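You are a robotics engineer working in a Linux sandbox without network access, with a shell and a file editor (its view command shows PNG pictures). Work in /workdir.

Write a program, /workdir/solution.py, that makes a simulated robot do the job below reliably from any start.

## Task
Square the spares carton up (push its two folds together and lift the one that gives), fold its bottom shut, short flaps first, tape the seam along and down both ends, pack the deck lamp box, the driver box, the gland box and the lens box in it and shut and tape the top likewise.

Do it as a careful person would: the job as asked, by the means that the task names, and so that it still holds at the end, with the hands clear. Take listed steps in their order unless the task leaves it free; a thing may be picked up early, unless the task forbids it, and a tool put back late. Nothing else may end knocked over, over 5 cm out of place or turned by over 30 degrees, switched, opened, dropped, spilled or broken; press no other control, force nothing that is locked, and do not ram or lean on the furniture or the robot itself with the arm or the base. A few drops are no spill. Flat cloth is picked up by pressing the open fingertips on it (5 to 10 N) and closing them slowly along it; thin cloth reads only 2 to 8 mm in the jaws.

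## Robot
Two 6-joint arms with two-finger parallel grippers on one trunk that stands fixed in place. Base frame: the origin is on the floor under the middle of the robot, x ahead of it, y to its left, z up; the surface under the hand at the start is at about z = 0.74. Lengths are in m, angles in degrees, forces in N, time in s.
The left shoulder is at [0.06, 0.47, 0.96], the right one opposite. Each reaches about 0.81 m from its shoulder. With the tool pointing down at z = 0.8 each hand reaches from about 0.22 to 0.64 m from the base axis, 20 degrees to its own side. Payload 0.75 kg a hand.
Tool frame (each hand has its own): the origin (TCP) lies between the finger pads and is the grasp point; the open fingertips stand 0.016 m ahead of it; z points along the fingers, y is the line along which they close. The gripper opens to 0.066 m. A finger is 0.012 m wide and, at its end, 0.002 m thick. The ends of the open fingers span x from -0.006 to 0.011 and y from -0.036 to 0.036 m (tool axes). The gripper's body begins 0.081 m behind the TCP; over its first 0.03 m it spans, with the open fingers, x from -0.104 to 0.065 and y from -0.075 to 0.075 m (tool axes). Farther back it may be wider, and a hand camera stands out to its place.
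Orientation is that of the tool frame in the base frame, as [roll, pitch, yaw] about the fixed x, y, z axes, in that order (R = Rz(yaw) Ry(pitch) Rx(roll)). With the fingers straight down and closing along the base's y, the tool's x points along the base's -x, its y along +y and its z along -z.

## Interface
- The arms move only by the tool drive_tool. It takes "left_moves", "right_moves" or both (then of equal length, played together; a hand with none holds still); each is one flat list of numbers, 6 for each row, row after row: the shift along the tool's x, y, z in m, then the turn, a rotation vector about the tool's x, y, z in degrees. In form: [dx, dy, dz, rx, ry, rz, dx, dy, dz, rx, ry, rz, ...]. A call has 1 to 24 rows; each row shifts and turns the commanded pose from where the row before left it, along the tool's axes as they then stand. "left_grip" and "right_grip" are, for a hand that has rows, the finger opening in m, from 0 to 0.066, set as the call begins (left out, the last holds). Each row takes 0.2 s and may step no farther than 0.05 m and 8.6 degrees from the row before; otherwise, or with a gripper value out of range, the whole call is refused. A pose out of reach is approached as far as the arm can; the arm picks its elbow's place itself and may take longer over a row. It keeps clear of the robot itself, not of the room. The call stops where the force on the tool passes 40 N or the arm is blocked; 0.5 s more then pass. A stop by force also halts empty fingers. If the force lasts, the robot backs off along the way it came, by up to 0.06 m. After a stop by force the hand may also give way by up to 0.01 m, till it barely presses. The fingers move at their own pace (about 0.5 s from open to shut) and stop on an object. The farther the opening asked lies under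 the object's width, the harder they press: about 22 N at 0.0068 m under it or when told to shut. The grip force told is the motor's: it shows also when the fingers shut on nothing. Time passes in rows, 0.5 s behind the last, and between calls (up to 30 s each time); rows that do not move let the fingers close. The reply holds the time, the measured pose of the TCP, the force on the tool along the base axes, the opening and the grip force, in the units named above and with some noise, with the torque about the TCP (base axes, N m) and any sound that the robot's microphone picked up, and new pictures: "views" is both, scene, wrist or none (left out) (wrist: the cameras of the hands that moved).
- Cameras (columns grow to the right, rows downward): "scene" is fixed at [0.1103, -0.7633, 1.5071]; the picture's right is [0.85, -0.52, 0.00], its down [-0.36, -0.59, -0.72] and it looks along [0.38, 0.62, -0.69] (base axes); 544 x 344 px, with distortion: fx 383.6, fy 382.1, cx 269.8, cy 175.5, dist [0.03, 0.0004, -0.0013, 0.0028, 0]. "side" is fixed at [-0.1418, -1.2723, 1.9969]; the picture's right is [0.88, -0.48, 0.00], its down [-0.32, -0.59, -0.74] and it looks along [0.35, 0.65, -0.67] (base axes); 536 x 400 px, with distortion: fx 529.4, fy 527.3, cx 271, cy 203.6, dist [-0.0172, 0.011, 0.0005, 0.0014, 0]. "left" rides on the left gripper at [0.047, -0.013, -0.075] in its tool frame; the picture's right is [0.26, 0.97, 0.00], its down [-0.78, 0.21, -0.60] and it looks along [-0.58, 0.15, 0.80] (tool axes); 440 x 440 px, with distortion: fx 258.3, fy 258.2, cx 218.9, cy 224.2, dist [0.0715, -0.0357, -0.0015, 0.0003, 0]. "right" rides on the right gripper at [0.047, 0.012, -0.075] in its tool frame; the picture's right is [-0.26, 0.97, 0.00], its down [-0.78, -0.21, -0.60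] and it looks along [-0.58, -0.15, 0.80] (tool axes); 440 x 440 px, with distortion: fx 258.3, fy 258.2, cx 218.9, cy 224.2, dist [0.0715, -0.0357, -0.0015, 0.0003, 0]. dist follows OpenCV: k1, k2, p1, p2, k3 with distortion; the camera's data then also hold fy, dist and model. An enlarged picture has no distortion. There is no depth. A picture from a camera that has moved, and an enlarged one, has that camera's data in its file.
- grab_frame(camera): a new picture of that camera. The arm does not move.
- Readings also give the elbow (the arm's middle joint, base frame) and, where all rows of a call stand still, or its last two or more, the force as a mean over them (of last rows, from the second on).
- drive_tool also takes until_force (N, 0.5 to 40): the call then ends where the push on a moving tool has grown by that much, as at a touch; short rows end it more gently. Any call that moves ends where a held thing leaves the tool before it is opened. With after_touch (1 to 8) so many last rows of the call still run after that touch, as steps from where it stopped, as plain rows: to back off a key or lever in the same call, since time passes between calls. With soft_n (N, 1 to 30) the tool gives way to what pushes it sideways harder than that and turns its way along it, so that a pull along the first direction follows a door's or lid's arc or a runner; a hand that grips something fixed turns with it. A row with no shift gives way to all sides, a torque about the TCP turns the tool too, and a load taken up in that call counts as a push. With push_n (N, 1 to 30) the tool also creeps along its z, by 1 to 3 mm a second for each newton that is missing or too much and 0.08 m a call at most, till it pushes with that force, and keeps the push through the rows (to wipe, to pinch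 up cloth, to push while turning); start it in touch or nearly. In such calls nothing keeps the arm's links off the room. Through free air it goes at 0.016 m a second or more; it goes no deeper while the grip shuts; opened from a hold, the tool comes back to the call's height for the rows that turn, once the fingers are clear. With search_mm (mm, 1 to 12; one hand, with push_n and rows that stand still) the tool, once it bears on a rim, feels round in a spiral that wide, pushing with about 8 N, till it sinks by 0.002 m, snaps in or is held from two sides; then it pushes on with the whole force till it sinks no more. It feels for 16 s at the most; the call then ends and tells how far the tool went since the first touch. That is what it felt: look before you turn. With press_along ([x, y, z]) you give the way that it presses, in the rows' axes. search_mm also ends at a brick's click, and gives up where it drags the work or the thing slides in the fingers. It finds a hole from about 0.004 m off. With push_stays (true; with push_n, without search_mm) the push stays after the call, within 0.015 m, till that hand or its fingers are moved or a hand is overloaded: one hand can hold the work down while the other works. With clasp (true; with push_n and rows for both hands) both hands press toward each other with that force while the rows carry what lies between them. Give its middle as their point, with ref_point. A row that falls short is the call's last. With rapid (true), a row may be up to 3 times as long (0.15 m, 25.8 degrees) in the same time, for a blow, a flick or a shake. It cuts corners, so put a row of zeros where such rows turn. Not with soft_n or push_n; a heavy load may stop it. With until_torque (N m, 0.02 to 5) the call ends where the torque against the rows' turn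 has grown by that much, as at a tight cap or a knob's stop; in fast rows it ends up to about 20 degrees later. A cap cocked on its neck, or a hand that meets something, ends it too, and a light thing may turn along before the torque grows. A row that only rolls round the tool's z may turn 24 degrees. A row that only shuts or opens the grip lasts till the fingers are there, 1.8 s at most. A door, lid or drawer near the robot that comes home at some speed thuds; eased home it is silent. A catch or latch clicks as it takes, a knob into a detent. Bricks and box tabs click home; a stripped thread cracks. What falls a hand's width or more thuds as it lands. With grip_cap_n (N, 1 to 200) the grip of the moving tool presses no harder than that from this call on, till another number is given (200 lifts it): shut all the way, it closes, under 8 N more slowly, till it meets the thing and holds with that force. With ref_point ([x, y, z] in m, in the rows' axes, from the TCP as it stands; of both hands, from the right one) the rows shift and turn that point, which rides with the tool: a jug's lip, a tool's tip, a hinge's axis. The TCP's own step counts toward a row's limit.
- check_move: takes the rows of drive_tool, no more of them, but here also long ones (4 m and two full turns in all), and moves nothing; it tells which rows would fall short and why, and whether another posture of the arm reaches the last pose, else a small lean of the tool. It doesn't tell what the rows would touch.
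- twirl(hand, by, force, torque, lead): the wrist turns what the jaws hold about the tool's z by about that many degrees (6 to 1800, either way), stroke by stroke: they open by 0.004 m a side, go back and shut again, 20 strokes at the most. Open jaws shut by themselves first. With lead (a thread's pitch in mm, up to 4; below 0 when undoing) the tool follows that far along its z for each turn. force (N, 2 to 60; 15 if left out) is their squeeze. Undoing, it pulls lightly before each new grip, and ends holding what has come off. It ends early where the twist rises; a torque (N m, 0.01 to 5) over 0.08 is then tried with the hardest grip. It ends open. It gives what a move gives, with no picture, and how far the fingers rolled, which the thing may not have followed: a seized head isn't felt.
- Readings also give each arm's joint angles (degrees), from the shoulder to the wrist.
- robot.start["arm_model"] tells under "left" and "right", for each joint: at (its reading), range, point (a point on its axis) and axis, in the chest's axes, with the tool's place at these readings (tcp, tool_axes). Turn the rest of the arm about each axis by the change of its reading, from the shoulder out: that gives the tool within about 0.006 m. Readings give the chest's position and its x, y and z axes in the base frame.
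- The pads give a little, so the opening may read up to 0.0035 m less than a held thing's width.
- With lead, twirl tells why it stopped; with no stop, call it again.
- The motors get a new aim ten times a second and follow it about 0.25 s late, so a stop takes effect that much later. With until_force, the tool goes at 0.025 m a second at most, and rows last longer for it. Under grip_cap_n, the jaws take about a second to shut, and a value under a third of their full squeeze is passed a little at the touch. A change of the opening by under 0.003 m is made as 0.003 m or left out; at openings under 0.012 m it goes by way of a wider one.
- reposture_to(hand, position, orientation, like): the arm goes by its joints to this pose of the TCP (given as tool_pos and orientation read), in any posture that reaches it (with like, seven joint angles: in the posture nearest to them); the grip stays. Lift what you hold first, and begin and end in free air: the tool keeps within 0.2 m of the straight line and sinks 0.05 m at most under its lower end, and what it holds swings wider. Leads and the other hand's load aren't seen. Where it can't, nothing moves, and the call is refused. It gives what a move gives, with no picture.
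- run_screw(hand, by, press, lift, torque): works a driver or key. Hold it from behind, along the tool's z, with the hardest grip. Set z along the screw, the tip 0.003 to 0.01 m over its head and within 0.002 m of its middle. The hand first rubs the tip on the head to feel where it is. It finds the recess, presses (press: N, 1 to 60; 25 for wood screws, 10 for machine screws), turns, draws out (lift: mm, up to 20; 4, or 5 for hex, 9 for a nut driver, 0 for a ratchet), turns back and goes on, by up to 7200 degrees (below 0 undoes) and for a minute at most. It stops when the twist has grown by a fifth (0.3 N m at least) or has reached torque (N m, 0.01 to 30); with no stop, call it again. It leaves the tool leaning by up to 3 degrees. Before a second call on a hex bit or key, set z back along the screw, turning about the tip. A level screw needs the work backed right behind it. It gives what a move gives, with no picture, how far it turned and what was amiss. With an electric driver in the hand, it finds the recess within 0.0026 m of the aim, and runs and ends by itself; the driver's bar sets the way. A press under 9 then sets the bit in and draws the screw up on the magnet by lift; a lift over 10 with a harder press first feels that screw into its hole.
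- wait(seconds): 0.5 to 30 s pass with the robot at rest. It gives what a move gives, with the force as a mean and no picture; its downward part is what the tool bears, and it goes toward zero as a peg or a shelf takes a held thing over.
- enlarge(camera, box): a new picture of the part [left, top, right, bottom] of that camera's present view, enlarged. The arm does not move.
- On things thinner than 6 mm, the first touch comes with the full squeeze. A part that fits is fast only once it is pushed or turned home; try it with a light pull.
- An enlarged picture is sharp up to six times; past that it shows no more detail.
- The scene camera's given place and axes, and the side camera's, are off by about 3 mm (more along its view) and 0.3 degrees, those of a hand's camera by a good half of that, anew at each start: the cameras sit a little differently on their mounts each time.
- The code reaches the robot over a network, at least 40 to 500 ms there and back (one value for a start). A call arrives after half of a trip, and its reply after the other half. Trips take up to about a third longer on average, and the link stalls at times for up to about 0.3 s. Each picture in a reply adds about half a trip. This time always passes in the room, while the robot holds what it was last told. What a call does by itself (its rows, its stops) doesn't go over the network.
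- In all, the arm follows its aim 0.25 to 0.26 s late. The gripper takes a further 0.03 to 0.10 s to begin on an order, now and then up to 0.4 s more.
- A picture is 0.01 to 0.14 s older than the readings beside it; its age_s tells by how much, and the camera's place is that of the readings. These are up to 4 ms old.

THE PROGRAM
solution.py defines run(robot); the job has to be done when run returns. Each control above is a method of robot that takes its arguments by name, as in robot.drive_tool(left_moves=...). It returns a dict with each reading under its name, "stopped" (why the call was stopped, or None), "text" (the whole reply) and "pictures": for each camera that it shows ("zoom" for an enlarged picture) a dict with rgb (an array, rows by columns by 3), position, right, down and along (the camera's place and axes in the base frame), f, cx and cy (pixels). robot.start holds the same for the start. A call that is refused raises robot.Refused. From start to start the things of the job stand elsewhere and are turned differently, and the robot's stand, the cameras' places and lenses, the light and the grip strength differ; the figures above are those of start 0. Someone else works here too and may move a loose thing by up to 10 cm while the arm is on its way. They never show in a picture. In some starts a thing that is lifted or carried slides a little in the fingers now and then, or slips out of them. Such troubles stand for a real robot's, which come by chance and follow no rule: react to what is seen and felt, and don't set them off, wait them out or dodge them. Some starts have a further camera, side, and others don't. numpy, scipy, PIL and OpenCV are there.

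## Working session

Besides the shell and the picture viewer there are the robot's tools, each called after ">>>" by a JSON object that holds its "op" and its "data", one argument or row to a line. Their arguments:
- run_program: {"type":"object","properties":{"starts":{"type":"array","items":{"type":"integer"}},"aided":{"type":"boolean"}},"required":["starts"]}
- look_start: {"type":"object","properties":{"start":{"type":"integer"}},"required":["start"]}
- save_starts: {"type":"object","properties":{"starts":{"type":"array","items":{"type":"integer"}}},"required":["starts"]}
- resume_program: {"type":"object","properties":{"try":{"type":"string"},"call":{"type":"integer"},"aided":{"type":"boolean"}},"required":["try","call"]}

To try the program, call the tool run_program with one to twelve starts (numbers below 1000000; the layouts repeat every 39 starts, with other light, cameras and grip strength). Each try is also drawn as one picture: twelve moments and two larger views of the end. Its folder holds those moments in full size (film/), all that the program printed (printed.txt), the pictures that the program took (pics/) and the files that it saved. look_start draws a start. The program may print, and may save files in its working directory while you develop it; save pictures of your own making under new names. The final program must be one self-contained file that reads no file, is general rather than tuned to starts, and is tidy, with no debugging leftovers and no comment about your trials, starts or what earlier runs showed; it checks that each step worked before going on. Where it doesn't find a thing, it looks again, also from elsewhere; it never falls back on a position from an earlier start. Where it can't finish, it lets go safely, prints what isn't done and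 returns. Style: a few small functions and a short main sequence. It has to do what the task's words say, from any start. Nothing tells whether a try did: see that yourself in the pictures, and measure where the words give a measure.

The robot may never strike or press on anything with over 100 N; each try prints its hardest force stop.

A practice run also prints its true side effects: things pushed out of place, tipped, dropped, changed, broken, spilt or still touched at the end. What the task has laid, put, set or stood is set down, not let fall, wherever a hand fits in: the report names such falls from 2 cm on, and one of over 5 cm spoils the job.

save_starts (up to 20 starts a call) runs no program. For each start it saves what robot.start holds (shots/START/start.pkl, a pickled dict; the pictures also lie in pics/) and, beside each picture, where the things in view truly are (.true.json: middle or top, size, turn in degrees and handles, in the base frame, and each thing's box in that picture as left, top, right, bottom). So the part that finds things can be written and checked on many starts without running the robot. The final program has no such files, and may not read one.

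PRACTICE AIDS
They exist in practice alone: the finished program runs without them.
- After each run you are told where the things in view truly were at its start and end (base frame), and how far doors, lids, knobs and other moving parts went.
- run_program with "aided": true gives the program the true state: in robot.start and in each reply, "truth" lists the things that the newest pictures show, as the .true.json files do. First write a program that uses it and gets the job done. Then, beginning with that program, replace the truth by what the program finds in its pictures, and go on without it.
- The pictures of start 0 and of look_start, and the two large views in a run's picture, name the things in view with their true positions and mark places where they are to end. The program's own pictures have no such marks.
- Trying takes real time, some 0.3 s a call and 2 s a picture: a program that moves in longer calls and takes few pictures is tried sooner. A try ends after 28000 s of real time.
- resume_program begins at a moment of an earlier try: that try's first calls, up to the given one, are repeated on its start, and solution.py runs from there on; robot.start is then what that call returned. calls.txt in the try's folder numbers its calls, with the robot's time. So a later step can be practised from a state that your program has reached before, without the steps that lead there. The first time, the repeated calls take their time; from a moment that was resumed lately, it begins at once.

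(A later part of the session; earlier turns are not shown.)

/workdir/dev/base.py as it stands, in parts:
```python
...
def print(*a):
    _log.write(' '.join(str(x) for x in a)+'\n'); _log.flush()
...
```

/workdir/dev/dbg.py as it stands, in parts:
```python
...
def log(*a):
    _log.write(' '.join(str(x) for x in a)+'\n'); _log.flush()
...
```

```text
truly, parts that move: spares carton back top flap turns from 90 (shut) to 0 (open) degrees: 0 at the start, 0 to 2.6 on the way, 0.9 at the end; spares carton back wall turns from 90 (shut) to 0 (open) degrees: 178 at the start, 45 to 178 on the way, 92.2 at the end; spares carton right top flap turns from 90 (shut) to 0 (open) degrees: -0 at the start, -0 to -0 on the way, -0 at the end; spares carton right wall turns from 90 (shut) to 0 (open) degrees: 2 at the start, 2 to 135 on the way, 87.8 at the end; spares carton back bottom flap turns from 90 (shut) to 0 (open) degrees: 0 at the start, 0 to 90.4 on the way, 90.4 at the end; spares carton right bottom flap turns from 90 (shut) to 0 (open) degrees: -0 at the start, -10.7 to 153.8 on the way, 92.9 at the end; spares carton front top flap turns from 90 (shut) to 0 (open) degrees: 0 at the start, 0 to 4.6 on the way, 1.1 at the end; spares carton left top flap turns from 90 (shut) to 0 (open) degrees: 0 at the start, 0 to 0 on the way, 0 at the end

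start 1079: the program ran to its end; ended at 512 s after 291 calls; force stops 0; side effects: none; picture: runs/099_start1079/film.png
truly, at the start (base frame, m): spares carton middle [0.273, -0.207, 0.742], turned -85.0 degrees; deck lamp box middle [0.318, 0.05, 0.761], turned 29.0 degrees; spares carton inside top [0.228, -0.21, 0.818], turned -85.0 degrees; driver box middle [0.52, 0.09, 0.755], turned -2.0 degrees; gland box middle [0.232, 0.228, 0.756], turned -76.0 degrees; lens box middle [0.444, 0.016, 0.753], turned -167.0 degrees; spares carton back wall middle [0.285, -0.356, 0.751], turned to 178.0 degrees (shut 90.0, open 0.0); spares carton back top flap middle [0.374, -0.349, 0.751], turned to 0.0 degrees (shut 90.0, open 0.0); spares carton front top flap middle [0.361, -0.199, 0.742], turned to 0.0 degrees (shut 90.0, open 0.0); spares carton back bottom flap middle [0.197, -0.363, 0.751], turned to 0.0 degrees (shut 90.0, open 0.0); spares carton left wall middle [0.27, -0.172, 0.748], turned to 2.0 degrees (shut 90.0, open 0.0); spares carton left top flap middle [0.355, -0.165, 0.748], turned to 0.0 degrees (shut 90.0, open 0.0); leaflet middle [0.56, -0.253, 0.873], turned -97.0 degrees; spares carton front bottom flap middle [0.184, -0.214, 0.742], turned to 0.0 degrees (shut 90.0, open 0.0); spares carton left bottom flap middle [0.185, -0.179, 0.748], turned to 0.0 degrees (shut 90.0, open 0.0); red tape gun middle [0.407, -0.575, 0.769], turned 8.0 degrees
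truly, at the end (base frame, m): spares carton middle [0.248, -0.167, 0.866], turned -64.0 degrees; deck lamp box middle [0.451, 0.289, 0.761], turned 1.0 degrees; spares carton inside top [0.317, -0.133, 0.911], turned -64.0 degrees; driver box middle [0.373, 0.288, 0.755], turned -89.0 degrees; gland box middle [0.287, 0.285, 0.756], turned 1.0 degrees; lens box middle [0.532, 0.288, 0.753], turned 91.0 degrees; spares carton left bottom flap middle [0.284, -0.07, 0.912], turned to 91.8 degrees (shut 90.0, open 0.0); spares carton right bottom flap middle [0.352, -0.201, 0.912], turned to 91.9 degrees (shut 90.0, open 0.0); spares carton left wall middle [0.269, -0.035, 0.866], turned to 87.4 degrees (shut 90.0, open 0.0); spares carton right wall middle [0.368, -0.236, 0.866], turned to 87.4 degrees (shut 90.0, open 0.0); spares carton front bottom flap middle [0.282, -0.15, 0.917], turned to 90.2 degrees (shut 90.0, open 0.0); spares carton back bottom flap middle [0.354, -0.122, 0.917], turned to 90.3 degrees (shut 90.0, open 0.0); leaflet middle [0.571, -0.255, 0.873], turned -95.0 degrees; spares carton back wall middle [0.389, -0.105, 0.866], turned to 92.6 degrees (shut 90.0, open 0.0); spares carton left top flap middle [0.269, -0.035, 0.782], turned to 0.0 degrees (shut 90.0, open 0.0); spares carton right top flap middle [0.368, -0.236, 0.782], turned to -0.1 degrees (shut 90.0, open 0.0)
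truly, parts that move: spares carton back wall turns from 90 (shut) to 0 (open) degrees: 178 at the start, 45 to 178 on the way, 92.6 at the end; spares carton back top flap turns from 90 (shut) to 0 (open) degrees: 0 at the start, -0.4 to 6.1 on the way, 1.5 at the end; spares carton front top flap turns from 90 (shut) to 0 (open) degrees: 0 at the start, 0 to 5.5 on the way, 0.6 at the end; spares carton back bottom flap turns from 90 (shut) to 0 (open) degrees: 0 at the start, 0 to 90.4 on the way, 90.3 at the end; spares carton left wall turns from 90 (shut) to 0 (open) degrees: 2 at the start, 2 to 135 on the way, 87.4 at the end; spares carton left top flap turns from 90 (shut) to 0 (open) degrees: 0 at the start, 0 to 0 on the way, 0 at the end; spares carton front bottom flap turns from 90 (shut) to 0 (open) degrees: 0 at the start, 0 to 90.4 on the way, 90.2 at the end; spares carton left bottom flap turns from 90 (shut) to 0 (open) degrees: 0 at the start, -12.3 to 151.8 on the way, 91.8 at the end
Broke off: a move was cut short (stopped in row 3 (left hand): the held thing left the tool; the commanded pose is now the measured one).

start 4: the program ran to its end; ended at 489 s after 295 calls; force stops 0; side effects: none; picture: runs/099_start4/film.png
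truly, at the start (base frame, m): spares carton middle [0.341, -0.141, 0.742], turned -110.0 degrees; deck lamp box middle [0.239, 0.1, 0.761], turned -5.0 degrees; spares carton inside top [0.299, -0.126, 0.818], turned -110.0 degrees; driver box middle [0.339, 0.1, 0.755], turned 49.0 degrees; gland box middle [0.426, 0.211, 0.756], turned -165.0 degrees; lens box middle [0.514, 0.025, 0.753], turned 22.0 degrees; spares carton left top flap middle [0.433, -0.138, 0.748], turned to 0.0 degrees (shut 90.0, open 0.0); spares carton left wall middle [0.353, -0.108, 0.748], turned to 2.0 degrees (shut 90.0, open 0.0); spares carton front top flap middle [0.425, -0.172, 0.742], turned to 0.0 degrees (shut 90.0, open 0.0); spares carton back top flap middle [0.372, -0.313, 0.751], turned to 0.0 degrees (shut 90.0, open 0.0); spares carton back wall middle [0.289, -0.282, 0.751], turned to 178.0 degrees (shut 90.0, open 0.0); spares carton left bottom flap middle [0.274, -0.079, 0.748], turned to 0.0 degrees (shut 90.0, open 0.0); spares carton front bottom flap middle [0.258, -0.11, 0.742], turned to 0.0 degrees (shut 90.0, open 0.0); spares carton right top flap middle [0.357, -0.344, 0.744], turned to -0.0 degrees (shut 90.0, open 0.0); spares carton right wall middle [0.277, -0.315, 0.744], turned to 2.0 degrees (shut 90.0, open 0.0); spares carton back bottom flap middle [0.206, -0.251, 0.751], turned to 0.0 degrees (shut 90.0, open 0.0)
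truly, at the end (base frame, m): spares carton middle [0.249, -0.176, 0.866], turned -66.0 degrees; deck lamp box middle [0.37, 0.278, 0.761], turned 88.0 degrees; spares carton inside top [0.319, -0.145, 0.911], turned -66.0 degrees; driver box middle [0.427, 0.281, 0.755], turned 93.0 degrees; gland box middle [0.289, 0.281, 0.756], turned 178.0 degrees; lens box middle [0.497, 0.277, 0.753], turned -90.0 degrees; spares carton left bottom flap middle [0.289, -0.081, 0.913], turned to 90.1 degrees (shut 90.0, open 0.0); spares carton right bottom flap middle [0.351, -0.215, 0.913], turned to 90.2 degrees (shut 90.0, open 0.0); spares carton left wall middle [0.275, -0.046, 0.866], turned to 87.5 degrees (shut 90.0, open 0.0); spares carton right wall middle [0.366, -0.25, 0.866], turned to 87.5 degrees (shut 90.0, open 0.0); spares carton front bottom flap middle [0.284, -0.161, 0.917], turned to 90.2 degrees (shut 90.0, open 0.0); spares carton back bottom flap middle [0.357, -0.136, 0.917], turned to 90.3 degrees (shut 90.0, open 0.0); spares carton back wall middle [0.392, -0.12, 0.866], turned to 92.5 degrees (shut 90.0, open 0.0); spares carton left top flap middle [0.275, -0.046, 0.782], turned to 0.0 degrees (shut 90.0, open 0.0); spares carton right top flap middle [0.365, -0.251, 0.782], turned to -0.0 degrees (shut 90.0, open 0.0); red tape gun middle [0.424, -0.554, 0.769], turned 14.0 degrees
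truly, parts that move: spares carton left top flap turns from 90 (shut) to 0 (open) degrees: 0 at the start, 0 to 0 on the way, 0 at the end; spares carton left wall turns from 90 (shut) to 0 (open) degrees: 2 at the start, 2 to 135 on the way, 87.5 at the end; spares carton front top flap turns from 90 (shut) to 0 (open) degrees: 0 at the start, 0 to 3.9 on the way, 1 at the end; spares carton back top flap turns from 90 (shut) to 0 (open) degrees: 0 at the start, -0.1 to 2.1 on the way, 1.4 at the end; spares carton back wall turns from 90 (shut) to 0 (open) degrees: 178 at the start, 45 to 178 on the way, 92.5 at the end; spares carton left bottom flap turns from 90 (shut) to 0 (open) degrees: 0 at the start, -10 to 147.3 on the way, 90.1 at the end; spares carton front bottom flap turns from 90 (shut) to 0 (open) degrees: 0 at the start, 0 to 90.3 on the way, 90.2 at the end; spares carton right top flap turns from 90 (shut) to 0 (open) degrees: -0 at the start, -0 to -0 on the way, -0 at the end

start 9: the program ran to its end; ended at 567 s after 294 calls; force stops 0; side effects: none; picture: runs/099_start9/film.png
truly, at the start (base frame, m): spares carton middle [0.317, -0.207, 0.742], turned -78.0 degrees; deck lamp box middle [0.46, 0.006, 0.761], turned -98.0 degrees; spares carton inside top [0.273, -0.217, 0.818], turned -78.0 degrees; driver box middle [0.599, 0.103, 0.755], turned -34.0 degrees; gland box middle [0.374, 0.185, 0.756], turned 172.0 degrees; lens box middle [0.307, -0.018, 0.753], turned -149.0 degrees; spares carton back top flap middle [0.436, -0.335, 0.751], turned to 0.0 degrees (shut 90.0, open 0.0); spares carton right top flap middle [0.44, -0.37, 0.744], turned to -0.0 degrees (shut 90.0, open 0.0); spares carton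 back wall middle [0.349, -0.354, 0.751], turned to 178.0 degrees (shut 90.0, open 0.0); spares carton right wall middle [0.357, -0.388, 0.744], turned to 2.0 degrees (shut 90.0, open 0.0); leaflet middle [0.682, -0.334, 0.873], turned -85.0 degrees; spares carton front top flap middle [0.404, -0.188, 0.742], turned to 0.0 degrees (shut 90.0, open 0.0); spares carton left top flap middle [0.392, -0.155, 0.748], turned to 0.0 degrees (shut 90.0, open 0.0); spares carton back bottom flap middle [0.262, -0.373, 0.751], turned to 0.0 degrees (shut 90.0, open 0.0); spares carton left wall middle [0.309, -0.173, 0.748], turned to 2.0 degrees (shut 90.0, open 0.0); spares carton right bottom flap middle [0.274, -0.406, 0.744], turned to -0.0 degrees (shut 90.0, open 0.0)
truly, at the end (base frame, m): spares carton middle [0.258, -0.179, 0.866], turned -62.0 degrees; deck lamp box middle [0.448, 0.281, 0.761], turned 180.0 degrees; spares carton inside top [0.326, -0.143, 0.911], turned -62.0 degrees; driver box middle [0.368, 0.278, 0.755], turned -91.0 degrees; gland box middle [0.288, 0.283, 0.756], turned 180.0 degrees; lens box middle [0.528, 0.285, 0.753], turned -90.0 degrees; spares carton left bottom flap middle [0.292, -0.081, 0.913], turned to 90.6 degrees (shut 90.0, open 0.0); spares carton right bottom flap middle [0.364, -0.21, 0.911], turned to 93.0 degrees (shut 90.0, open 0.0); spares carton left wall middle [0.275, -0.047, 0.866], turned to 87.5 degrees (shut 90.0, open 0.0); spares carton right wall middle [0.38, -0.244, 0.866], turned to 87.5 degrees (shut 90.0, open 0.0); spares carton front bottom flap middle [0.292, -0.161, 0.917], turned to 90.2 degrees (shut 90.0, open 0.0); spares carton back bottom flap middle [0.363, -0.13, 0.917], turned to 90.4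 degrees (shut 90.0, open 0.0); spares carton back wall middle [0.397, -0.112, 0.866], turned to 92.5 degrees (shut 90.0, open 0.0); spares carton left top flap middle [0.275, -0.047, 0.782], turned to 0.0 degrees (shut 90.0, open 0.0); spares carton right top flap middle [0.38, -0.244, 0.782], turned to -0.0 degrees (shut 90.0, open 0.0); leaflet middle [0.682, -0.334, 0.873], turned -85.0 degrees
truly, parts that move: spares carton back top flap turns from 90 (shut) to 0 (open) degrees: 0 at the start, -0.8 to 3.5 on the way, 0.7 at the end; spares carton right top flap turns from 90 (shut) to 0 (open) degrees: -0 at the start, -0 to -0 on the way, -0 at the end; spares carton back wall turns from 90 (shut) to 0 (open) degrees: 178 at the start, 45 to 178 on the way, 92.5 at the end; spares carton right wall turns from 90 (shut) to 0 (open) degrees: 2 at the start, 2 to 135 on the way, 87.5 at the end; spares carton front top flap turns from 90 (shut) to 0 (open) degrees: 0 at the start, 0 to 7.4 on the way, 0.2 at the end; spares carton left top flap turns from 90 (shut) to 0 (open) degrees: 0 at the start, 0 to 0 on the way, 0 at the end; spares carton back bottom flap turns from 90 (shut) to 0 (open) degrees: 0 at the start, 0 to 90.4 on the way, 90.4 at the end; spares carton left wall turns from 90 (shut) to 0 (open) degrees: 2 at the start, 2 to 135 on the way, 87.5 at the end

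start 11: the program ran to its end; ended at 489 s after 301 calls; force stops 0; side effects: none; picture: runs/099_start11/film.png
truly, at the start (base frame, m): spares carton middle [0.42, -0.181, 0.742], turned -110.0 degrees; deck lamp box middle [0.335, 0.071, 0.761], turned 134.0 degrees; spares carton inside top [0.379, -0.166, 0.818], turned -110.0 degrees; driver box middle [0.437, 0.016, 0.755], turned -5.0 degrees; gland box middle [0.544, 0.1, 0.756], turned -177.0 degrees; lens box middle [0.515, 0.191, 0.753], turned 163.0 degrees; spares carton back top flap middle [0.452, -0.353, 0.751], turned to 0.0 degrees (shut 90.0, open 0.0); spares carton back wall middle [0.369, -0.322, 0.751], turned to 178.0 degrees (shut 90.0, open 0.0); spares carton left bottom flap middle [0.353, -0.119, 0.748], turned to 0.0 degrees (shut 90.0, open 0.0); spares carton front top flap middle [0.504, -0.212, 0.742], turned to 0.0 degrees (shut 90.0, open 0.0); spares carton back bottom flap middle [0.285, -0.291, 0.751], turned to 0.0 degrees (shut 90.0, open 0.0); spares carton left top flap middle [0.512, -0.178, 0.748], turned to 0.0 degrees (shut 90.0, open 0.0); spares carton left wall middle [0.433, -0.148, 0.748], turned to 2.0 degrees (shut 90.0, open 0.0); spares carton right bottom flap middle [0.277, -0.326, 0.744], turned to -0.0 degrees (shut 90.0, open 0.0); spares carton front bottom flap middle [0.337, -0.151, 0.742], turned to 0.0 degrees (shut 90.0, open 0.0); red tape gun middle [0.525, -0.493, 0.769], turned 26.0 degrees
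truly, at the end (base frame, m): spares carton middle [0.287, -0.166, 0.866], turned -60.0 degrees; deck lamp box middle [0.456, 0.286, 0.761], turned 91.0 degrees; spares carton inside top [0.353, -0.127, 0.911], turned -60.0 degrees; driver box middle [0.536, 0.285, 0.755], turned -89.0 degrees; gland box middle [0.377, 0.287, 0.756], turned -180.0 degrees; lens box middle [0.296, 0.284, 0.753], turned 90.0 degrees; spares carton left bottom flap middle [0.316, -0.067, 0.913], turned to 90.6 degrees (shut 90.0, open 0.0); spares carton right bottom flap middle [0.394, -0.193, 0.911], turned to 93.0 degrees (shut 90.0, open 0.0); spares carton right wall middle [0.411, -0.227, 0.866], turned to 87.4 degrees (shut 90.0, open 0.0); spares carton left wall middle [0.299, -0.033, 0.866], turned to 87.4 degrees (shut 90.0, open 0.0); spares carton front bottom flap middle [0.32, -0.147, 0.917], turned to 90.2 degrees (shut 90.0, open 0.0); spares carton back bottom flap middle [0.39, -0.114, 0.917], turned to 90.4 degrees (shut 90.0, open 0.0); red tape gun middle [0.531, -0.496, 0.769], turned 25.0 degrees; spares carton right top flap middle [0.411, -0.227, 0.782], turned to -0.0 degrees (shut 90.0, open 0.0); spares carton back wall middle [0.423, -0.094, 0.866], turned to 92.6 degrees (shut 90.0, open 0.0); spares carton left top flap middle [0.299, -0.033, 0.782], turned to 0.0 degrees (shut 90.0, open 0.0)
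truly, parts that move: spares carton back top flap turns from 90 (shut) to 0 (open) degrees: 0 at the start, -0.8 to 3.7 on the way, 1.6 at the end; spares carton back wall turns from 90 (shut) to 0 (open) degrees: 178 at the start, 45 to 178 on the way, 92.6 at the end; spares carton left bottom flap turns from 90 (shut) to 0 (open) degrees: 0 at the start, -10.5 to 146.8 on the way, 90.6 at the end; spares carton front top flap turns from 90 (shut) to 0 (open) degrees: 0 at the start, 0 to 6.9 on the way, 0.8 at the end; spares carton back bottom flap turns from 90 (shut) to 0 (open) degrees: 0 at the start, 0 to 90.4 on the way, 90.4 at the end; spares carton left top flap turns from 90 (shut) to 0 (open) degrees: 0 at the start, 0 to 0 on the way, 0 at the end; spares carton left wall turns from 90 (shut) to 0 (open) degrees: 2 at the start, 2 to 135 on the way, 87.4 at the end; spares carton right bottom flap turns from 90 (shut) to 0 (open) degrees: -0 at the start, -10.6 to 154.2 on the way, 93 at the end

start 14: the program ran to its end; ended at 579 s after 331 calls; force stops 0; side effects: none; picture: runs/099_start14/film.png
truly, at the start (base frame, m): spares carton middle [0.386, -0.14, 0.742], turned -53.0 degrees; deck lamp box middle [0.598, 0.063, 0.761], turned 60.0 degrees; spares carton inside top [0.35, -0.166, 0.818], turned -53.0 degrees; driver box middle [0.596, -0.051, 0.755], turned -23.0 degrees; gland box middle [0.398, 0.214, 0.756], turned 122.0 degrees; lens box middle [0.497, 0.059, 0.753], turned 24.0 degrees; spares carton back wall middle [0.475, -0.26, 0.751], turned to 178.0 degrees (shut 90.0, open 0.0); spares carton back bottom flap middle [0.404, -0.313, 0.751], turned to 0.0 degrees (shut 90.0, open 0.0);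 spares carton front bottom flap middle [0.315, -0.192, 0.742], turned to 0.0 degrees (shut 90.0, open 0.0); spares carton left wall middle [0.365, -0.111, 0.748], turned to 2.0 degrees (shut 90.0, open 0.0); spares carton left bottom flap middle [0.297, -0.162, 0.748], turned to 0.0 degrees (shut 90.0, open 0.0); spares carton right bottom flap middle [0.428, -0.339, 0.744], turned to -0.0 degrees (shut 90.0, open 0.0); spares carton back top flap middle [0.547, -0.207, 0.751], turned to 0.0 degrees (shut 90.0, open 0.0); spares carton front top flap middle [0.457, -0.087, 0.742], turned to 0.0 degrees (shut 90.0, open 0.0); spares carton left top flap middle [0.433, -0.061, 0.748], turned to 0.0 degrees (shut 90.0, open 0.0); red tape gun middle [0.52, -0.571, 0.769], turned 31.0 degrees
truly, at the end (base frame, m): spares carton middle [0.282, -0.167, 0.866], turned -60.0 degrees; deck lamp box middle [0.378, 0.282, 0.761], turned 0.0 degrees; spares carton inside top [0.349, -0.129, 0.911], turned -60.0 degrees; driver box middle [0.54, 0.284, 0.755], turned -89.0 degrees; gland box middle [0.299, 0.284, 0.756], turned 0.0 degrees; lens box middle [0.46, 0.283, 0.753], turned -90.0 degrees; spares carton right bottom flap middle [0.388, -0.195, 0.911], turned to 92.7 degrees (shut 90.0, open 0.0); spares carton left bottom flap middle [0.313, -0.068, 0.913], turned to 90.6 degrees (shut 90.0, open 0.0); spares carton right wall middle [0.406, -0.229, 0.866], turned to 87.4 degrees (shut 90.0, open 0.0); spares carton left wall middle [0.295, -0.034, 0.866], turned to 87.4 degrees (shut 90.0, open 0.0); spares carton front bottom flap middle [0.315, -0.148, 0.917], turned to 90.2 degrees (shut 90.0, open 0.0); spares carton back bottom flap middle [0.386, -0.115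, 0.917], turned to 90.4 degrees (shut 90.0, open 0.0); spares carton right top flap middle [0.406, -0.229, 0.782], turned to 0.0 degrees (shut 90.0, open 0.0); spares carton back wall middle [0.419, -0.097, 0.866], turned to 92.6 degrees (shut 90.0, open 0.0); spares carton left top flap middle [0.295, -0.034, 0.782], turned to 0.0 degrees (shut 90.0, open 0.0); red tape gun middle [0.526, -0.573, 0.769], turned 30.0 degrees
truly, parts that move: spares carton back wall turns from 90 (shut) to 0 (open) degrees: 178 at the start, 45 to 178 on the way, 92.6 at the end; spares carton back bottom flap turns from 90 (shut) to 0 (open) degrees: 0 at the start, 0 to 90.4 on the way, 90.4 at the end; spares carton front bottom flap turns from 90 (shut) to 0 (open) degrees: 0 at the start, 0 to 90.3 on the way, 90.2 at the end; spares carton left wall turns from 90 (shut) to 0 (open) degrees: 2 at the start, 2 to 135 on the way, 87.4 at the end; spares carton left bottom flap turns from 90 (shut) to 0 (open) degrees: 0 at the start, -11.1 to 146.8 on the way, 90.6 at the end; spares carton right bottom flap turns from 90 (shut) to 0 (open) degrees: -0 at the start, -11.5 to 153.5 on the way, 92.7 at the end; spares carton back top flap turns from 90 (shut) to 0 (open) degrees: 0 at the start, -0.1 to 2 on the way, 0.3 at the end; spares carton front top flap turns from 90 (shut) to 0 (open) degrees: 0 at the start, 0 to 7.3 on the way, 0.5 at the end
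Broke off: a move was cut short (stopped in row 5 (left hand): the held thing left the tool; the commanded pose is now the measured one).

start 17: the program ran to its end; ended at 629 s after 348 calls; force stops 0; side effects: none; picture: runs/099_start17/film.png
truly, at the start (base frame, m): deck lamp box middle [0.369, -0.009, 0.761], turned -2.0 degrees; spares carton inside top [0.349, -0.25, 0.818], turned -120.0 degrees; driver box middle [0.225, 0.043, 0.755], turned 113.0 degrees; gland box middle [0.235, 0.212, 0.756], turned -87.0 degrees; lens box middle [0.412, -0.08, 0.753], turned -174.0 degrees; spares carton back wall middle [0.313, -0.402, 0.751], turned to 178.0 degrees (shut 90.0, open 0.0); spares carton back top flap middle [0.391, -0.446, 0.751], turned to 0.0 degrees (shut 90.0, open 0.0); spares carton right wall middle [0.296, -0.432, 0.744], turned to 2.0 degrees (shut 90.0, open 0.0); spares carton back bottom flap middle [0.236, -0.358, 0.751], turned to 0.0 degrees (shut 90.0, open 0.0); spares carton left bottom flap middle [0.332, -0.199, 0.748], turned to 0.0 degrees (shut 90.0, open 0.0); spares carton front bottom flap middle [0.311, -0.228, 0.742], turned to 0.0 degrees (shut 90.0, open 0.0); spares carton front top flap middle [0.465, -0.316, 0.742], turned to 0.0 degrees (shut 90.0, open 0.0); spares carton left wall middle [0.406, -0.241, 0.748], turned to 2.0 degrees (shut 90.0, open 0.0); spares carton left top flap middle [0.479, -0.284, 0.748], turned to 0.0 degrees (shut 90.0, open 0.0); red tape gun middle [0.438, -0.633, 0.769], turned 10.0 degrees; leaflet middle [0.659, -0.187, 0.873], turned -83.0 degrees
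truly, at the end (base frame, m): spares carton middle [0.242, -0.174, 0.866], turned -64.0 degrees; deck lamp box middle [0.363, 0.285, 0.761], turned 0.0 degrees; spares carton inside top [0.311, -0.141, 0.911], turned -64.0 degrees; driver box middle [0.445, 0.285, 0.755], turned 90.0 degrees; gland box middle [0.283, 0.284, 0.756], turned 0.0 degrees; lens box middle [0.527, 0.284, 0.753], turned 89.0 degrees; spares carton left bottom flap middle [0.279, -0.078, 0.913], turned to 90.0 degrees (shut 90.0, open 0.0); spares carton right bottom flap middle [0.346, -0.209, 0.913], turned to 90.0 degrees (shut 90.0, open 0.0); spares carton left wall middle [0.264, -0.043, 0.866], turned to 87.7 degrees (shut 90.0, open 0.0); spares carton right wall middle [0.361, -0.244, 0.866], turned to 87.7 degrees (shut 90.0, open 0.0); spares carton front bottom flap middle [0.276, -0.158, 0.917], turned to 90.2 degrees (shut 90.0, open 0.0); spares carton back bottom flap middle [0.348, -0.129, 0.917], turned to 90.3 degrees (shut 90.0, open 0.0); spares carton back wall middle [0.383, -0.113, 0.866], turned to 92.3 degrees (shut 90.0, open 0.0); spares carton left top flap middle [0.264, -0.043, 0.782], turned to 0.0 degrees (shut 90.0, open 0.0); spares carton right top flap middle [0.361, -0.244, 0.782], turned to 0.0 degrees (shut 90.0, open 0.0)
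truly, parts that move: spares carton back wall turns from 90 (shut) to 0 (open) degrees: 178 at the start, 45 to 178 on the way, 92.3 at the end; spares carton back top flap turns from 90 (shut) to 0 (open) degrees: 0 at the start, -0.3 to 2.5 on the way, 1.5 at the end; spares carton right wall turns from 90 (shut) to 0 (open) degrees: 2 at the start, 2 to 135 on the way, 87.7 at the end; spares carton back bottom flap turns from 90 (shut) to 0 (open) degrees: 0 at the start, 0 to 90.3 on the way, 90.3 at the end; spares carton left bottom flap turns from 90 (shut) to 0 (open) degrees: 0 at the start, -10.7 to 147.7 on the way, 90 at the end; spares carton front bottom flap turns from 90 (shut) to 0 (open) degrees: 0 at the start, 0 to 90.3 on the way, 90.2 at the end; spares carton front top flap turns from 90 (shut) to 0 (open) degrees: 0 at the start, 0 to 6 on the way, 1.1 at the end; spares carton left wall turns from 90 (shut) to 0 (open) degrees: 2 at the start, 2 to 135 on the way, 87.7 at the end
Broke off: a move was cut short (stopped in row 8 (right hand): the held thing left the tool; the commanded pose is now the measured one).

start 22: the program ran to its end; ended at 545 s after 270 calls; force stops 0; side effects: none; picture: runs/099_start22/film.png
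truly, at the start (base frame, m): spares carton middle [0.431, -0.069, 0.742], turned -79.0 degrees; deck lamp box middle [0.382, 0.276, 0.761], turned -120.0 degrees; spares carton inside top [0.387, -0.077, 0.818], turned -79.0 degrees; driver box middle [0.554, 0.177, 0.755], turned 97.0 degrees; gland box middle [0.392, 0.177, 0.756], turned -95.0 degrees; lens box middle [0.588, 0.088, 0.753], turned 1.0 degrees; spares carton left bottom flap middle [0.341, -0.051, 0.748], turned to 0.0 degrees (shut 90.0, open 0.0); spares carton front bottom flap middle [0.344, -0.086, 0.742], turned to 0.0 degrees (shut 90.0, open 0.0); spares carton left wall middle [0.424, -0.034, 0.748], turned to 2.0 degrees (shut 90.0, open 0.0); spares carton back bottom flap middle [0.373, -0.233, 0.751], turned to 0.0 degrees (shut 90.0, open 0.0); spares carton back wall middle [0.46, -0.216, 0.751], turned to 178.0 degrees (shut 90.0, open 0.0); spares carton left top flap middle [0.508, -0.018, 0.748], turned to 0.0 degrees (shut 90.0, open 0.0); spares carton front top flap middle [0.518, -0.052, 0.742], turned to 0.0 degrees (shut 90.0, open 0.0); spares carton back top flap middle [0.547, -0.199, 0.751], turned to 0.0 degrees (shut 90.0, open 0.0)
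truly, at the end (base frame, m): spares carton middle [0.311, -0.161, 0.866], turned -55.0 degrees; deck lamp box middle [0.377, 0.277, 0.761], turned -116.0 degrees; spares carton inside top [0.374, -0.116, 0.911], turned -55.0 degrees; driver box middle [0.461, 0.283, 0.755], turned 91.0 degrees; gland box middle [0.535, 0.284, 0.756], turned -175.0 degrees; lens box middle [0.604, 0.281, 0.753], turned -89.0 degrees; spares carton left bottom flap middle [0.332, -0.06, 0.913], turned to 90.4 degrees (shut 90.0, open 0.0); spares carton right bottom flap middle [0.42, -0.178, 0.911], turned to 92.9 degrees (shut 90.0, open 0.0); spares carton right wall middle [0.44, -0.21, 0.866], turned to 87.4 degrees (shut 90.0, open 0.0); spares carton left wall middle [0.312, -0.027, 0.866], turned to 87.4 degrees (shut 90.0, open 0.0); spares carton front bottom flap middle [0.343, -0.139, 0.917], turned to 90.2 degrees (shut 90.0, open 0.0); spares carton back bottom flap middle [0.409, -0.099, 0.917], turned to 90.4 degrees (shut 90.0, open 0.0); red tape gun middle [0.516, -0.51, 0.769], turned 26.0 degrees; spares carton right top flap middle [0.44, -0.211, 0.782], turned to -0.0 degrees (shut 90.0, open 0.0); spares carton back wall middle [0.441, -0.077, 0.866], turned to 92.6 degrees (shut 90.0, open 0.0); spares carton left top flap middle [0.312, -0.027, 0.782], turned to 0.0 degrees (shut 90.0, open 0.0)
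truly, parts that move: spares carton left bottom flap turns from 90 (shut) to 0 (open) degrees: 0 at the start, -11.8 to 146.3 on the way, 90.4 at the end; spares carton front bottom flap turns from 90 (shut) to 0 (open) degrees: 0 at the start, 0 to 90.3 on the way, 90.2 at the end; spares carton left wall turns from 90 (shut) to 0 (open) degrees: 2 at the start, 2 to 135 on the way, 87.4 at the end; spares carton back bottom flap turns from 90 (shut) to 0 (open) degrees: 0 at the start, 0 to 90.4 on the way, 90.4 at the end; spares carton back wall turns from 90 (shut) to 0 (open) degrees: 178 at the start, 45 to 178 on the way, 92.6 at the end; spares carton left top flap turns from 90 (shut) to 0 (open) degrees: 0 at the start, 0 to 0 on the way, 0 at the end; spares carton front top flap turns from 90 (shut) to 0 (open) degrees: 0 at the start, 0 to 4.3 on the way, 0.7 at the end; spares carton back top flap turns from 90 (shut) to 0 (open) degrees: 0 at the start, 0 to 2.1 on the way, 1.8 at the end

start 24: the program ran to its end; ended at 480 s after 290 calls; force stops 0; side effects: none; picture: runs/099_start24/film.png
truly, at the start (base frame, m): spares carton middle [0.458, -0.149, 0.742], turned -87.0 degrees; deck lamp box middle [0.38, 0.061, 0.761], turned -162.0 degrees; spares carton inside top [0.413, -0.152, 0.818], turned -87.0 degrees; driver box middle [0.463, 0.025, 0.755], turned -79.0 degrees; gland box middle [0.562, 0.067, 0.756], turned -96.0 degrees; lens box middle [0.618, 0.202, 0.753], turned 140.0 degrees; spares carton back bottom flap middle [0.377, -0.304, 0.751], turned to 0.0 degrees (shut 90.0, open 0.0); spares carton front bottom flap middle [0.369, -0.154, 0.742], turned to 0.0 degrees (shut 90.0, open 0.0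); spares carton left bottom flap middle [0.371, -0.119, 0.748], turned to 0.0 degrees (shut 90.0, open 0.0); spares carton right bottom flap middle [0.383, -0.339, 0.744], turned to -0.0 degrees (shut 90.0, open 0.0); spares carton back wall middle [0.466, -0.299, 0.751], turned to 178.0 degrees (shut 90.0, open 0.0); spares carton left wall middle [0.456, -0.114, 0.748], turned to 2.0 degrees (shut 90.0, open 0.0); spares carton right wall middle [0.468, -0.334, 0.744], turned to 2.0 degrees (shut 90.0, open 0.0); spares carton back top flap middle [0.554, -0.294, 0.751], turned to 0.0 degrees (shut 90.0, open 0.0); spares carton front top flap middle [0.546, -0.144, 0.742], turned to 0.0 degrees (shut 90.0, open 0.0); spares carton left top flap middle [0.54, -0.109, 0.748], turned to 0.0 degrees (shut 90.0, open 0.0)
truly, at the end (base frame, m): spares carton middle [0.285, -0.165, 0.866], turned -59.0 degrees; deck lamp box middle [0.456, 0.291, 0.761], turned -179.0 degrees; spares carton inside top [0.351, -0.126, 0.911], turned -59.0 degrees; driver box middle [0.537, 0.294, 0.755], turned -90.0 degrees; gland box middle [0.376, 0.291, 0.756], turned 180.0 degrees; lens box middle [0.293, 0.289, 0.753], turned 90.0 degrees; spares carton right bottom flap middle [0.392, -0.192, 0.912], turned to 92.5 degrees (shut 90.0, open 0.0); spares carton left bottom flap middle [0.314, -0.066, 0.913], turned to 90.5 degrees (shut 90.0, open 0.0); spares carton right wall middle [0.41, -0.225, 0.866], turned to 87.4 degrees (shut 90.0, open 0.0); spares carton left wall middle [0.296, -0.033, 0.866], turned to 87.4 degrees (shut 90.0, open 0.0); spares carton front bottom flap middle [0.318, -0.146, 0.917], turned to 90.2 degrees (shut 90.0, open 0.0); spares carton back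 bottom flap middle [0.388, -0.112, 0.917], turned to 90.4 degrees (shut 90.0, open 0.0); spares carton right top flap middle [0.41, -0.225, 0.782], turned to -0.0 degrees (shut 90.0, open 0.0); spares carton back wall middle [0.421, -0.093, 0.866], turned to 92.6 degrees (shut 90.0, open 0.0); spares carton left top flap middle [0.296, -0.033, 0.782], turned to 0.0 degrees (shut 90.0, open 0.0); red tape gun middle [0.507, -0.611, 0.769], turned 31.0 degrees
truly, parts that move: spares carton back bottom flap turns from 90 (shut) to 0 (open) degrees: 0 at the start, 0 to 90.4 on the way, 90.4 at the end; spares carton front bottom flap turns from 90 (shut) to 0 (open) degrees: 0 at the start, 0 to 90.3 on the way, 90.2 at the end; spares carton left bottom flap turns from 90 (shut) to 0 (open) degrees: 0 at the start, -10.2 to 146.3 on the way, 90.5 at the end; spares carton right bottom flap turns from 90 (shut) to 0 (open) degrees: -0 at the start, -11.1 to 153.3 on the way, 92.5 at the end; spares carton back wall turns from 90 (shut) to 0 (open) degrees: 178 at the start, 45 to 178 on the way, 92.6 at the end; spares carton left wall turns from 90 (shut) to 0 (open) degrees: 2 at the start, 2 to 135 on the way, 87.4 at the end; spares carton right wall turns from 90 (shut) to 0 (open) degrees: 2 at the start, 2 to 135 on the way, 87.4 at the end; spares carton back top flap turns from 90 (shut) to 0 (open) degrees: 0 at the start, -0.4 to 1.6 on the way, 0.5 at the end

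start 1052: the program ran to its end; ended at 681 s after 389 calls; force stops 0; side effects: none; picture: runs/099_start1052/film.png
truly, at the start (base frame, m): spares carton middle [0.396, -0.298, 0.742], turned -109.0 degrees; deck lamp box middle [0.509, -0.122, 0.761], turned -151.0 degrees; spares carton inside top [0.354, -0.283, 0.818], turned -109.0 degrees; driver box middle [0.353, 0.03, 0.755], turned -166.0 degrees; gland box middle [0.22, 0.06, 0.756], turned -149.0 degrees; lens box middle [0.546, -0.049, 0.753], turned -3.0 degrees; spares carton back top flap middle [0.431, -0.468, 0.751], turned to 0.0 degrees (shut 90.0, open 0.0); spares carton back wall middle [0.347, -0.439, 0.751], turned to 178.0 degrees (shut 90.0, open 0.0); spares carton front top flap middle [0.48, -0.327, 0.742], turned to 0.0 degrees (shut 90.0, open 0.0); spares carton right wall middle [0.335, -0.473, 0.744], turned to 2.0 degrees (shut 90.0, open 0.0); leaflet middle [0.714, -0.35, 0.873], turned -90.0 degrees; spares carton left top flap middle [0.487, -0.292, 0.748], turned to 0.0 degrees (shut 90.0, open 0.0); red tape gun middle [0.354, -0.686, 0.769], turned 10.0 degrees; spares carton left wall middle [0.407, -0.264, 0.748], turned to 2.0 degrees (shut 90.0, open 0.0); spares carton left bottom flap middle [0.327, -0.237, 0.748], turned to 0.0 degrees (shut 90.0, open 0.0); spares carton back bottom flap middle [0.263, -0.41, 0.751], turned to 0.0 degrees (shut 90.0, open 0.0)
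truly, at the end (base frame, m): spares carton middle [0.249, -0.173, 0.866], turned -64.0 degrees; deck lamp box middle [0.528, 0.289, 0.761], turned -179.0 degrees; spares carton inside top [0.318, -0.14, 0.911], turned -64.0 degrees; driver box middle [0.449, 0.291, 0.755], turned 91.0 degrees; gland box middle [0.284, 0.289, 0.756], turned -179.0 degrees; lens box middle [0.368, 0.288, 0.753], turned -89.0 degrees; spares carton left bottom flap middle [0.286, -0.077, 0.913], turned to 90.5 degrees (shut 90.0, open 0.0); spares carton right bottom flap middle [0.353, -0.208, 0.911], turned to 92.9 degrees (shut 90.0, open 0.0); spares carton left wall middle [0.271, -0.042, 0.866], turned to 87.4 degrees (shut 90.0, open 0.0); spares carton right wall middle [0.369, -0.243, 0.866], turned to 87.4 degrees (shut 90.0, open 0.0); spares carton front bottom flap middle [0.283, -0.157, 0.917], turned to 90.2 degrees (shut 90.0, open 0.0); spares carton back bottom flap middle [0.356, -0.129, 0.917], turned to 90.4 degrees (shut 90.0, open 0.0); spares carton back wall middle [0.39, -0.112, 0.866], turned to 92.6 degrees (shut 90.0, open 0.0); spares carton right top flap middle [0.369, -0.243, 0.782], turned to 0.0 degrees (shut 90.0, open 0.0); spares carton left top flap middle [0.271, -0.042, 0.782], turned to 0.0 degrees (shut 90.0, open 0.0)
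truly, parts that move: spares carton back top flap turns from 90 (shut) to 0 (open) degrees: 0 at the start, -0.6 to 2 on the way, 1.2 at the end; spares carton back wall turns from 90 (shut) to 0 (open) degrees: 178 at the start, 45 to 178 on the way, 92.6 at the end; spares carton front top flap turns from 90 (shut) to 0 (open) degrees: 0 at the start, 0 to 4.3 on the way, 1.1 at the end; spares carton right wall turns from 90 (shut) to 0 (open) degrees: 2 at the start, 2 to 135 on the way, 87.4 at the end; spares carton left top flap turns from 90 (shut) to 0 (open) degrees: 0 at the start, 0 to 0 on the way, 0 at the end; spares carton left wall turns from 90 (shut) to 0 (open) degrees: 2 at the start, 2 to 135 on the way, 87.4 at the end; spares carton left bottom flap turns from 90 (shut) to 0 (open) degrees: 0 at the start, -9.8 to 142.7 on the way, 90.5 at the end; spares carton back bottom flap turns from 90 (shut) to 0 (open) degrees: 0 at the start, 0 to 90.4 on the way, 90.4 at the end
Broke off: the fingers missed the driver box.
```

```bash
cd /workdir; cat > /tmp/lat.py <<'E'
import re,glob,sys
for run in sys.argv[1:]:
  for f in sorted(glob.glob('/workdir/runs/%s_start*/log.txt'%run)):
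    rows=[];st=None
    for l in open(f):
        m=re.match(r'\s+g#(\d+) (-?\d+)/(-?\d+) \[(-?\d+),(-?\d+),(-?\d+)\] l(-?\d+) y(-?\d+) t(-?\d+).*e \[(-?\d+),.* w([\d.]+) (.*?)\| *(G\d+)?',l)
        if m: rows.append([float(x) for x in m.groups()[:11]]+[m.group(12),m.group(13)])
        if l.startswith('  round'): st=l.split()[1:]
        if 'taped#' in l and rows:
            first=[r for r in rows if r[1]<-100 and r[1]>-140 and r[6]<-40]
            k=max([i for i,r in enumerate(first) if r[2]==-46] or [0])
            after=[r for r in rows if r[2]==20][:1]
            far=[r for r in rows if r[2]==-13]
            F=lambda R:' '.join('%d@%d/e%d%s'%(r[4],r[5],r[9],'r' if 'rip' in r[11] else '') for r in R)
            snap=any('snap' in r[11] for r in rows if r[2]!=-13 and r[1]<100)
            print(f.split('/')[3][9:],rows[0][12],'|',F(first[max(k-1,0):]),'| aft',after and after[0][4],'snap' if snap else '','| far',' '.join('%d@%d'%(r[4],r[5]) for r in far),'|',l.split(None,1)[1].strip())
            rows=[]
E
python3 /tmp/lat.py 099; grep -h "Failed\|CLEAR" runs/099_start*/log.txt | cut -c1-150
```

```text
1052 G23 | 1@-49/e-7r 4@-49/e-9 2@-40/e-9r 2@-29/e-8 2@-17/e-9r 2@-4/e-9 -1@11/e0 | aft 21.0  | far -2@-32 -2@-37 -3@-48 -5@-54 -6@-61 | True [1. 1. 1.]
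1079 G20 | -5@-43/e-6r -3@-43/e-8 -3@-35/e-8r -1@-23/e-8 -1@-11/e-9r -2@6/e-4r -6@17/e1 | aft 15.0  | far -5@-33 -6@-39 -8@-49 | True [1. 1. 1.]
1084 G19 | -6@-47/e-8r -6@-49/e-11 -1@-48/e-9 0@-38/e-9r 1@-29/e-8 0@-19/e-8 4@-14/e-6r | aft 20.0  | far 3@-26 1@-39 1@-49 | True [1. 1. 1.]
1088 G19 | -1@-50/e-8r 0@-50/e-11 6@-48/e-9 4@-39/e-9r 8@-35/e-8 9@-30/e-7 9@-16/e-6r | aft 22.0  | far 9@-36 7@-43 6@-48 | True [1. 1. 1.]
11 G20 | -3@-51/e-8r 0@-49/e-11 2@-48/e-9 2@-41/e-9r 4@-34/e-7 5@-27/e-7 6@-13/e-7r | aft 21.0  | far -2@-45 -4@-50 -6@-58 | True [1. 1. 1.]
1127 G22 | -9@-49/e-8r -9@-49/e-11 -10@-49/e-9 -9@-37/e-9r -8@-27/e-9 -7@-18/e-8r -7@-9/e-8 | aft 23.0  | far 5@-29 3@-36 0@-45 -1@-50 -3@-57 | True [1. 1. 1.]
14 G20 | -4@-47/e-7r -4@-49/e-10 -1@-43/e-9 -3@-31/e-9r -2@-21/e-10r -1@-16/e-7 2@-1/e-7 | aft 23.0  | far 3@-40 0@-47 -3@-52 | True [1. 1. 1.]
17 G24 | -6@-42/e-8r -5@-43/e-10 -3@-32/e-9r -5@-21/e-10r -6@-7/e-9 -10@10/e-1r -9@19/e2 | aft 6.0  | far -4@-32 -5@-38 -5@-46 | True [1. 1. 1.]
22 G20 | -3@-45/e-9r -3@-46/e-12 -2@-40/e-11r -2@-29/e-11 -2@-17/e-11r 0@5/e-6r -2@13/e1 | aft 17.0  | far -2@-33 -4@-40 -6@-45 -6@-52 | True [1. 1. 1.]
24 G23 | -4@-48/e-8r -4@-48/e-10 -4@-49/e-8 -3@-31/e-9r -3@-21/e-9r -4@-16/e-7 -2@-4/e-7 | aft 19.0  | far -10@-44 -11@-56 -12@-62 | True [1. 1. 1.]
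4 G19 | -4@-48/e-8r -3@-49/e-10 0@-45/e-8 1@-35/e-8r 2@-28/e-8 3@-23/e-6 4@-10/e-5r | aft 15.0  | far -2@-37 -2@-47 -4@-51 | True [1. 1. 1.]
9 G19 | -5@-45/e-6r -4@-48/e-8 -6@-45/e-7 -6@-28/e-8r -6@-19/e-8r -4@-7/e-8 -6@9/e-1r | aft 19.0  | far 0@-32 -2@-39 -3@-45 -5@-52 -6@-59 | True [1. 1. 1.]
  CLEAR the fingers missed the driver box
  CLEAR a move was cut short (stopped in row 3 (left hand): the held thing left the tool; the commanded pose is now the measured one)
  CLEAR the fingers missed the lens box
  CLEAR a move was cut short (stopped in row 5 (left hand): the held thing left the tool; the commanded pose is now the measured one)
  CLEAR a move was cut short (stopped in row 8 (right hand): the held thing left the tool; the commanded pose is now the measured one)
```

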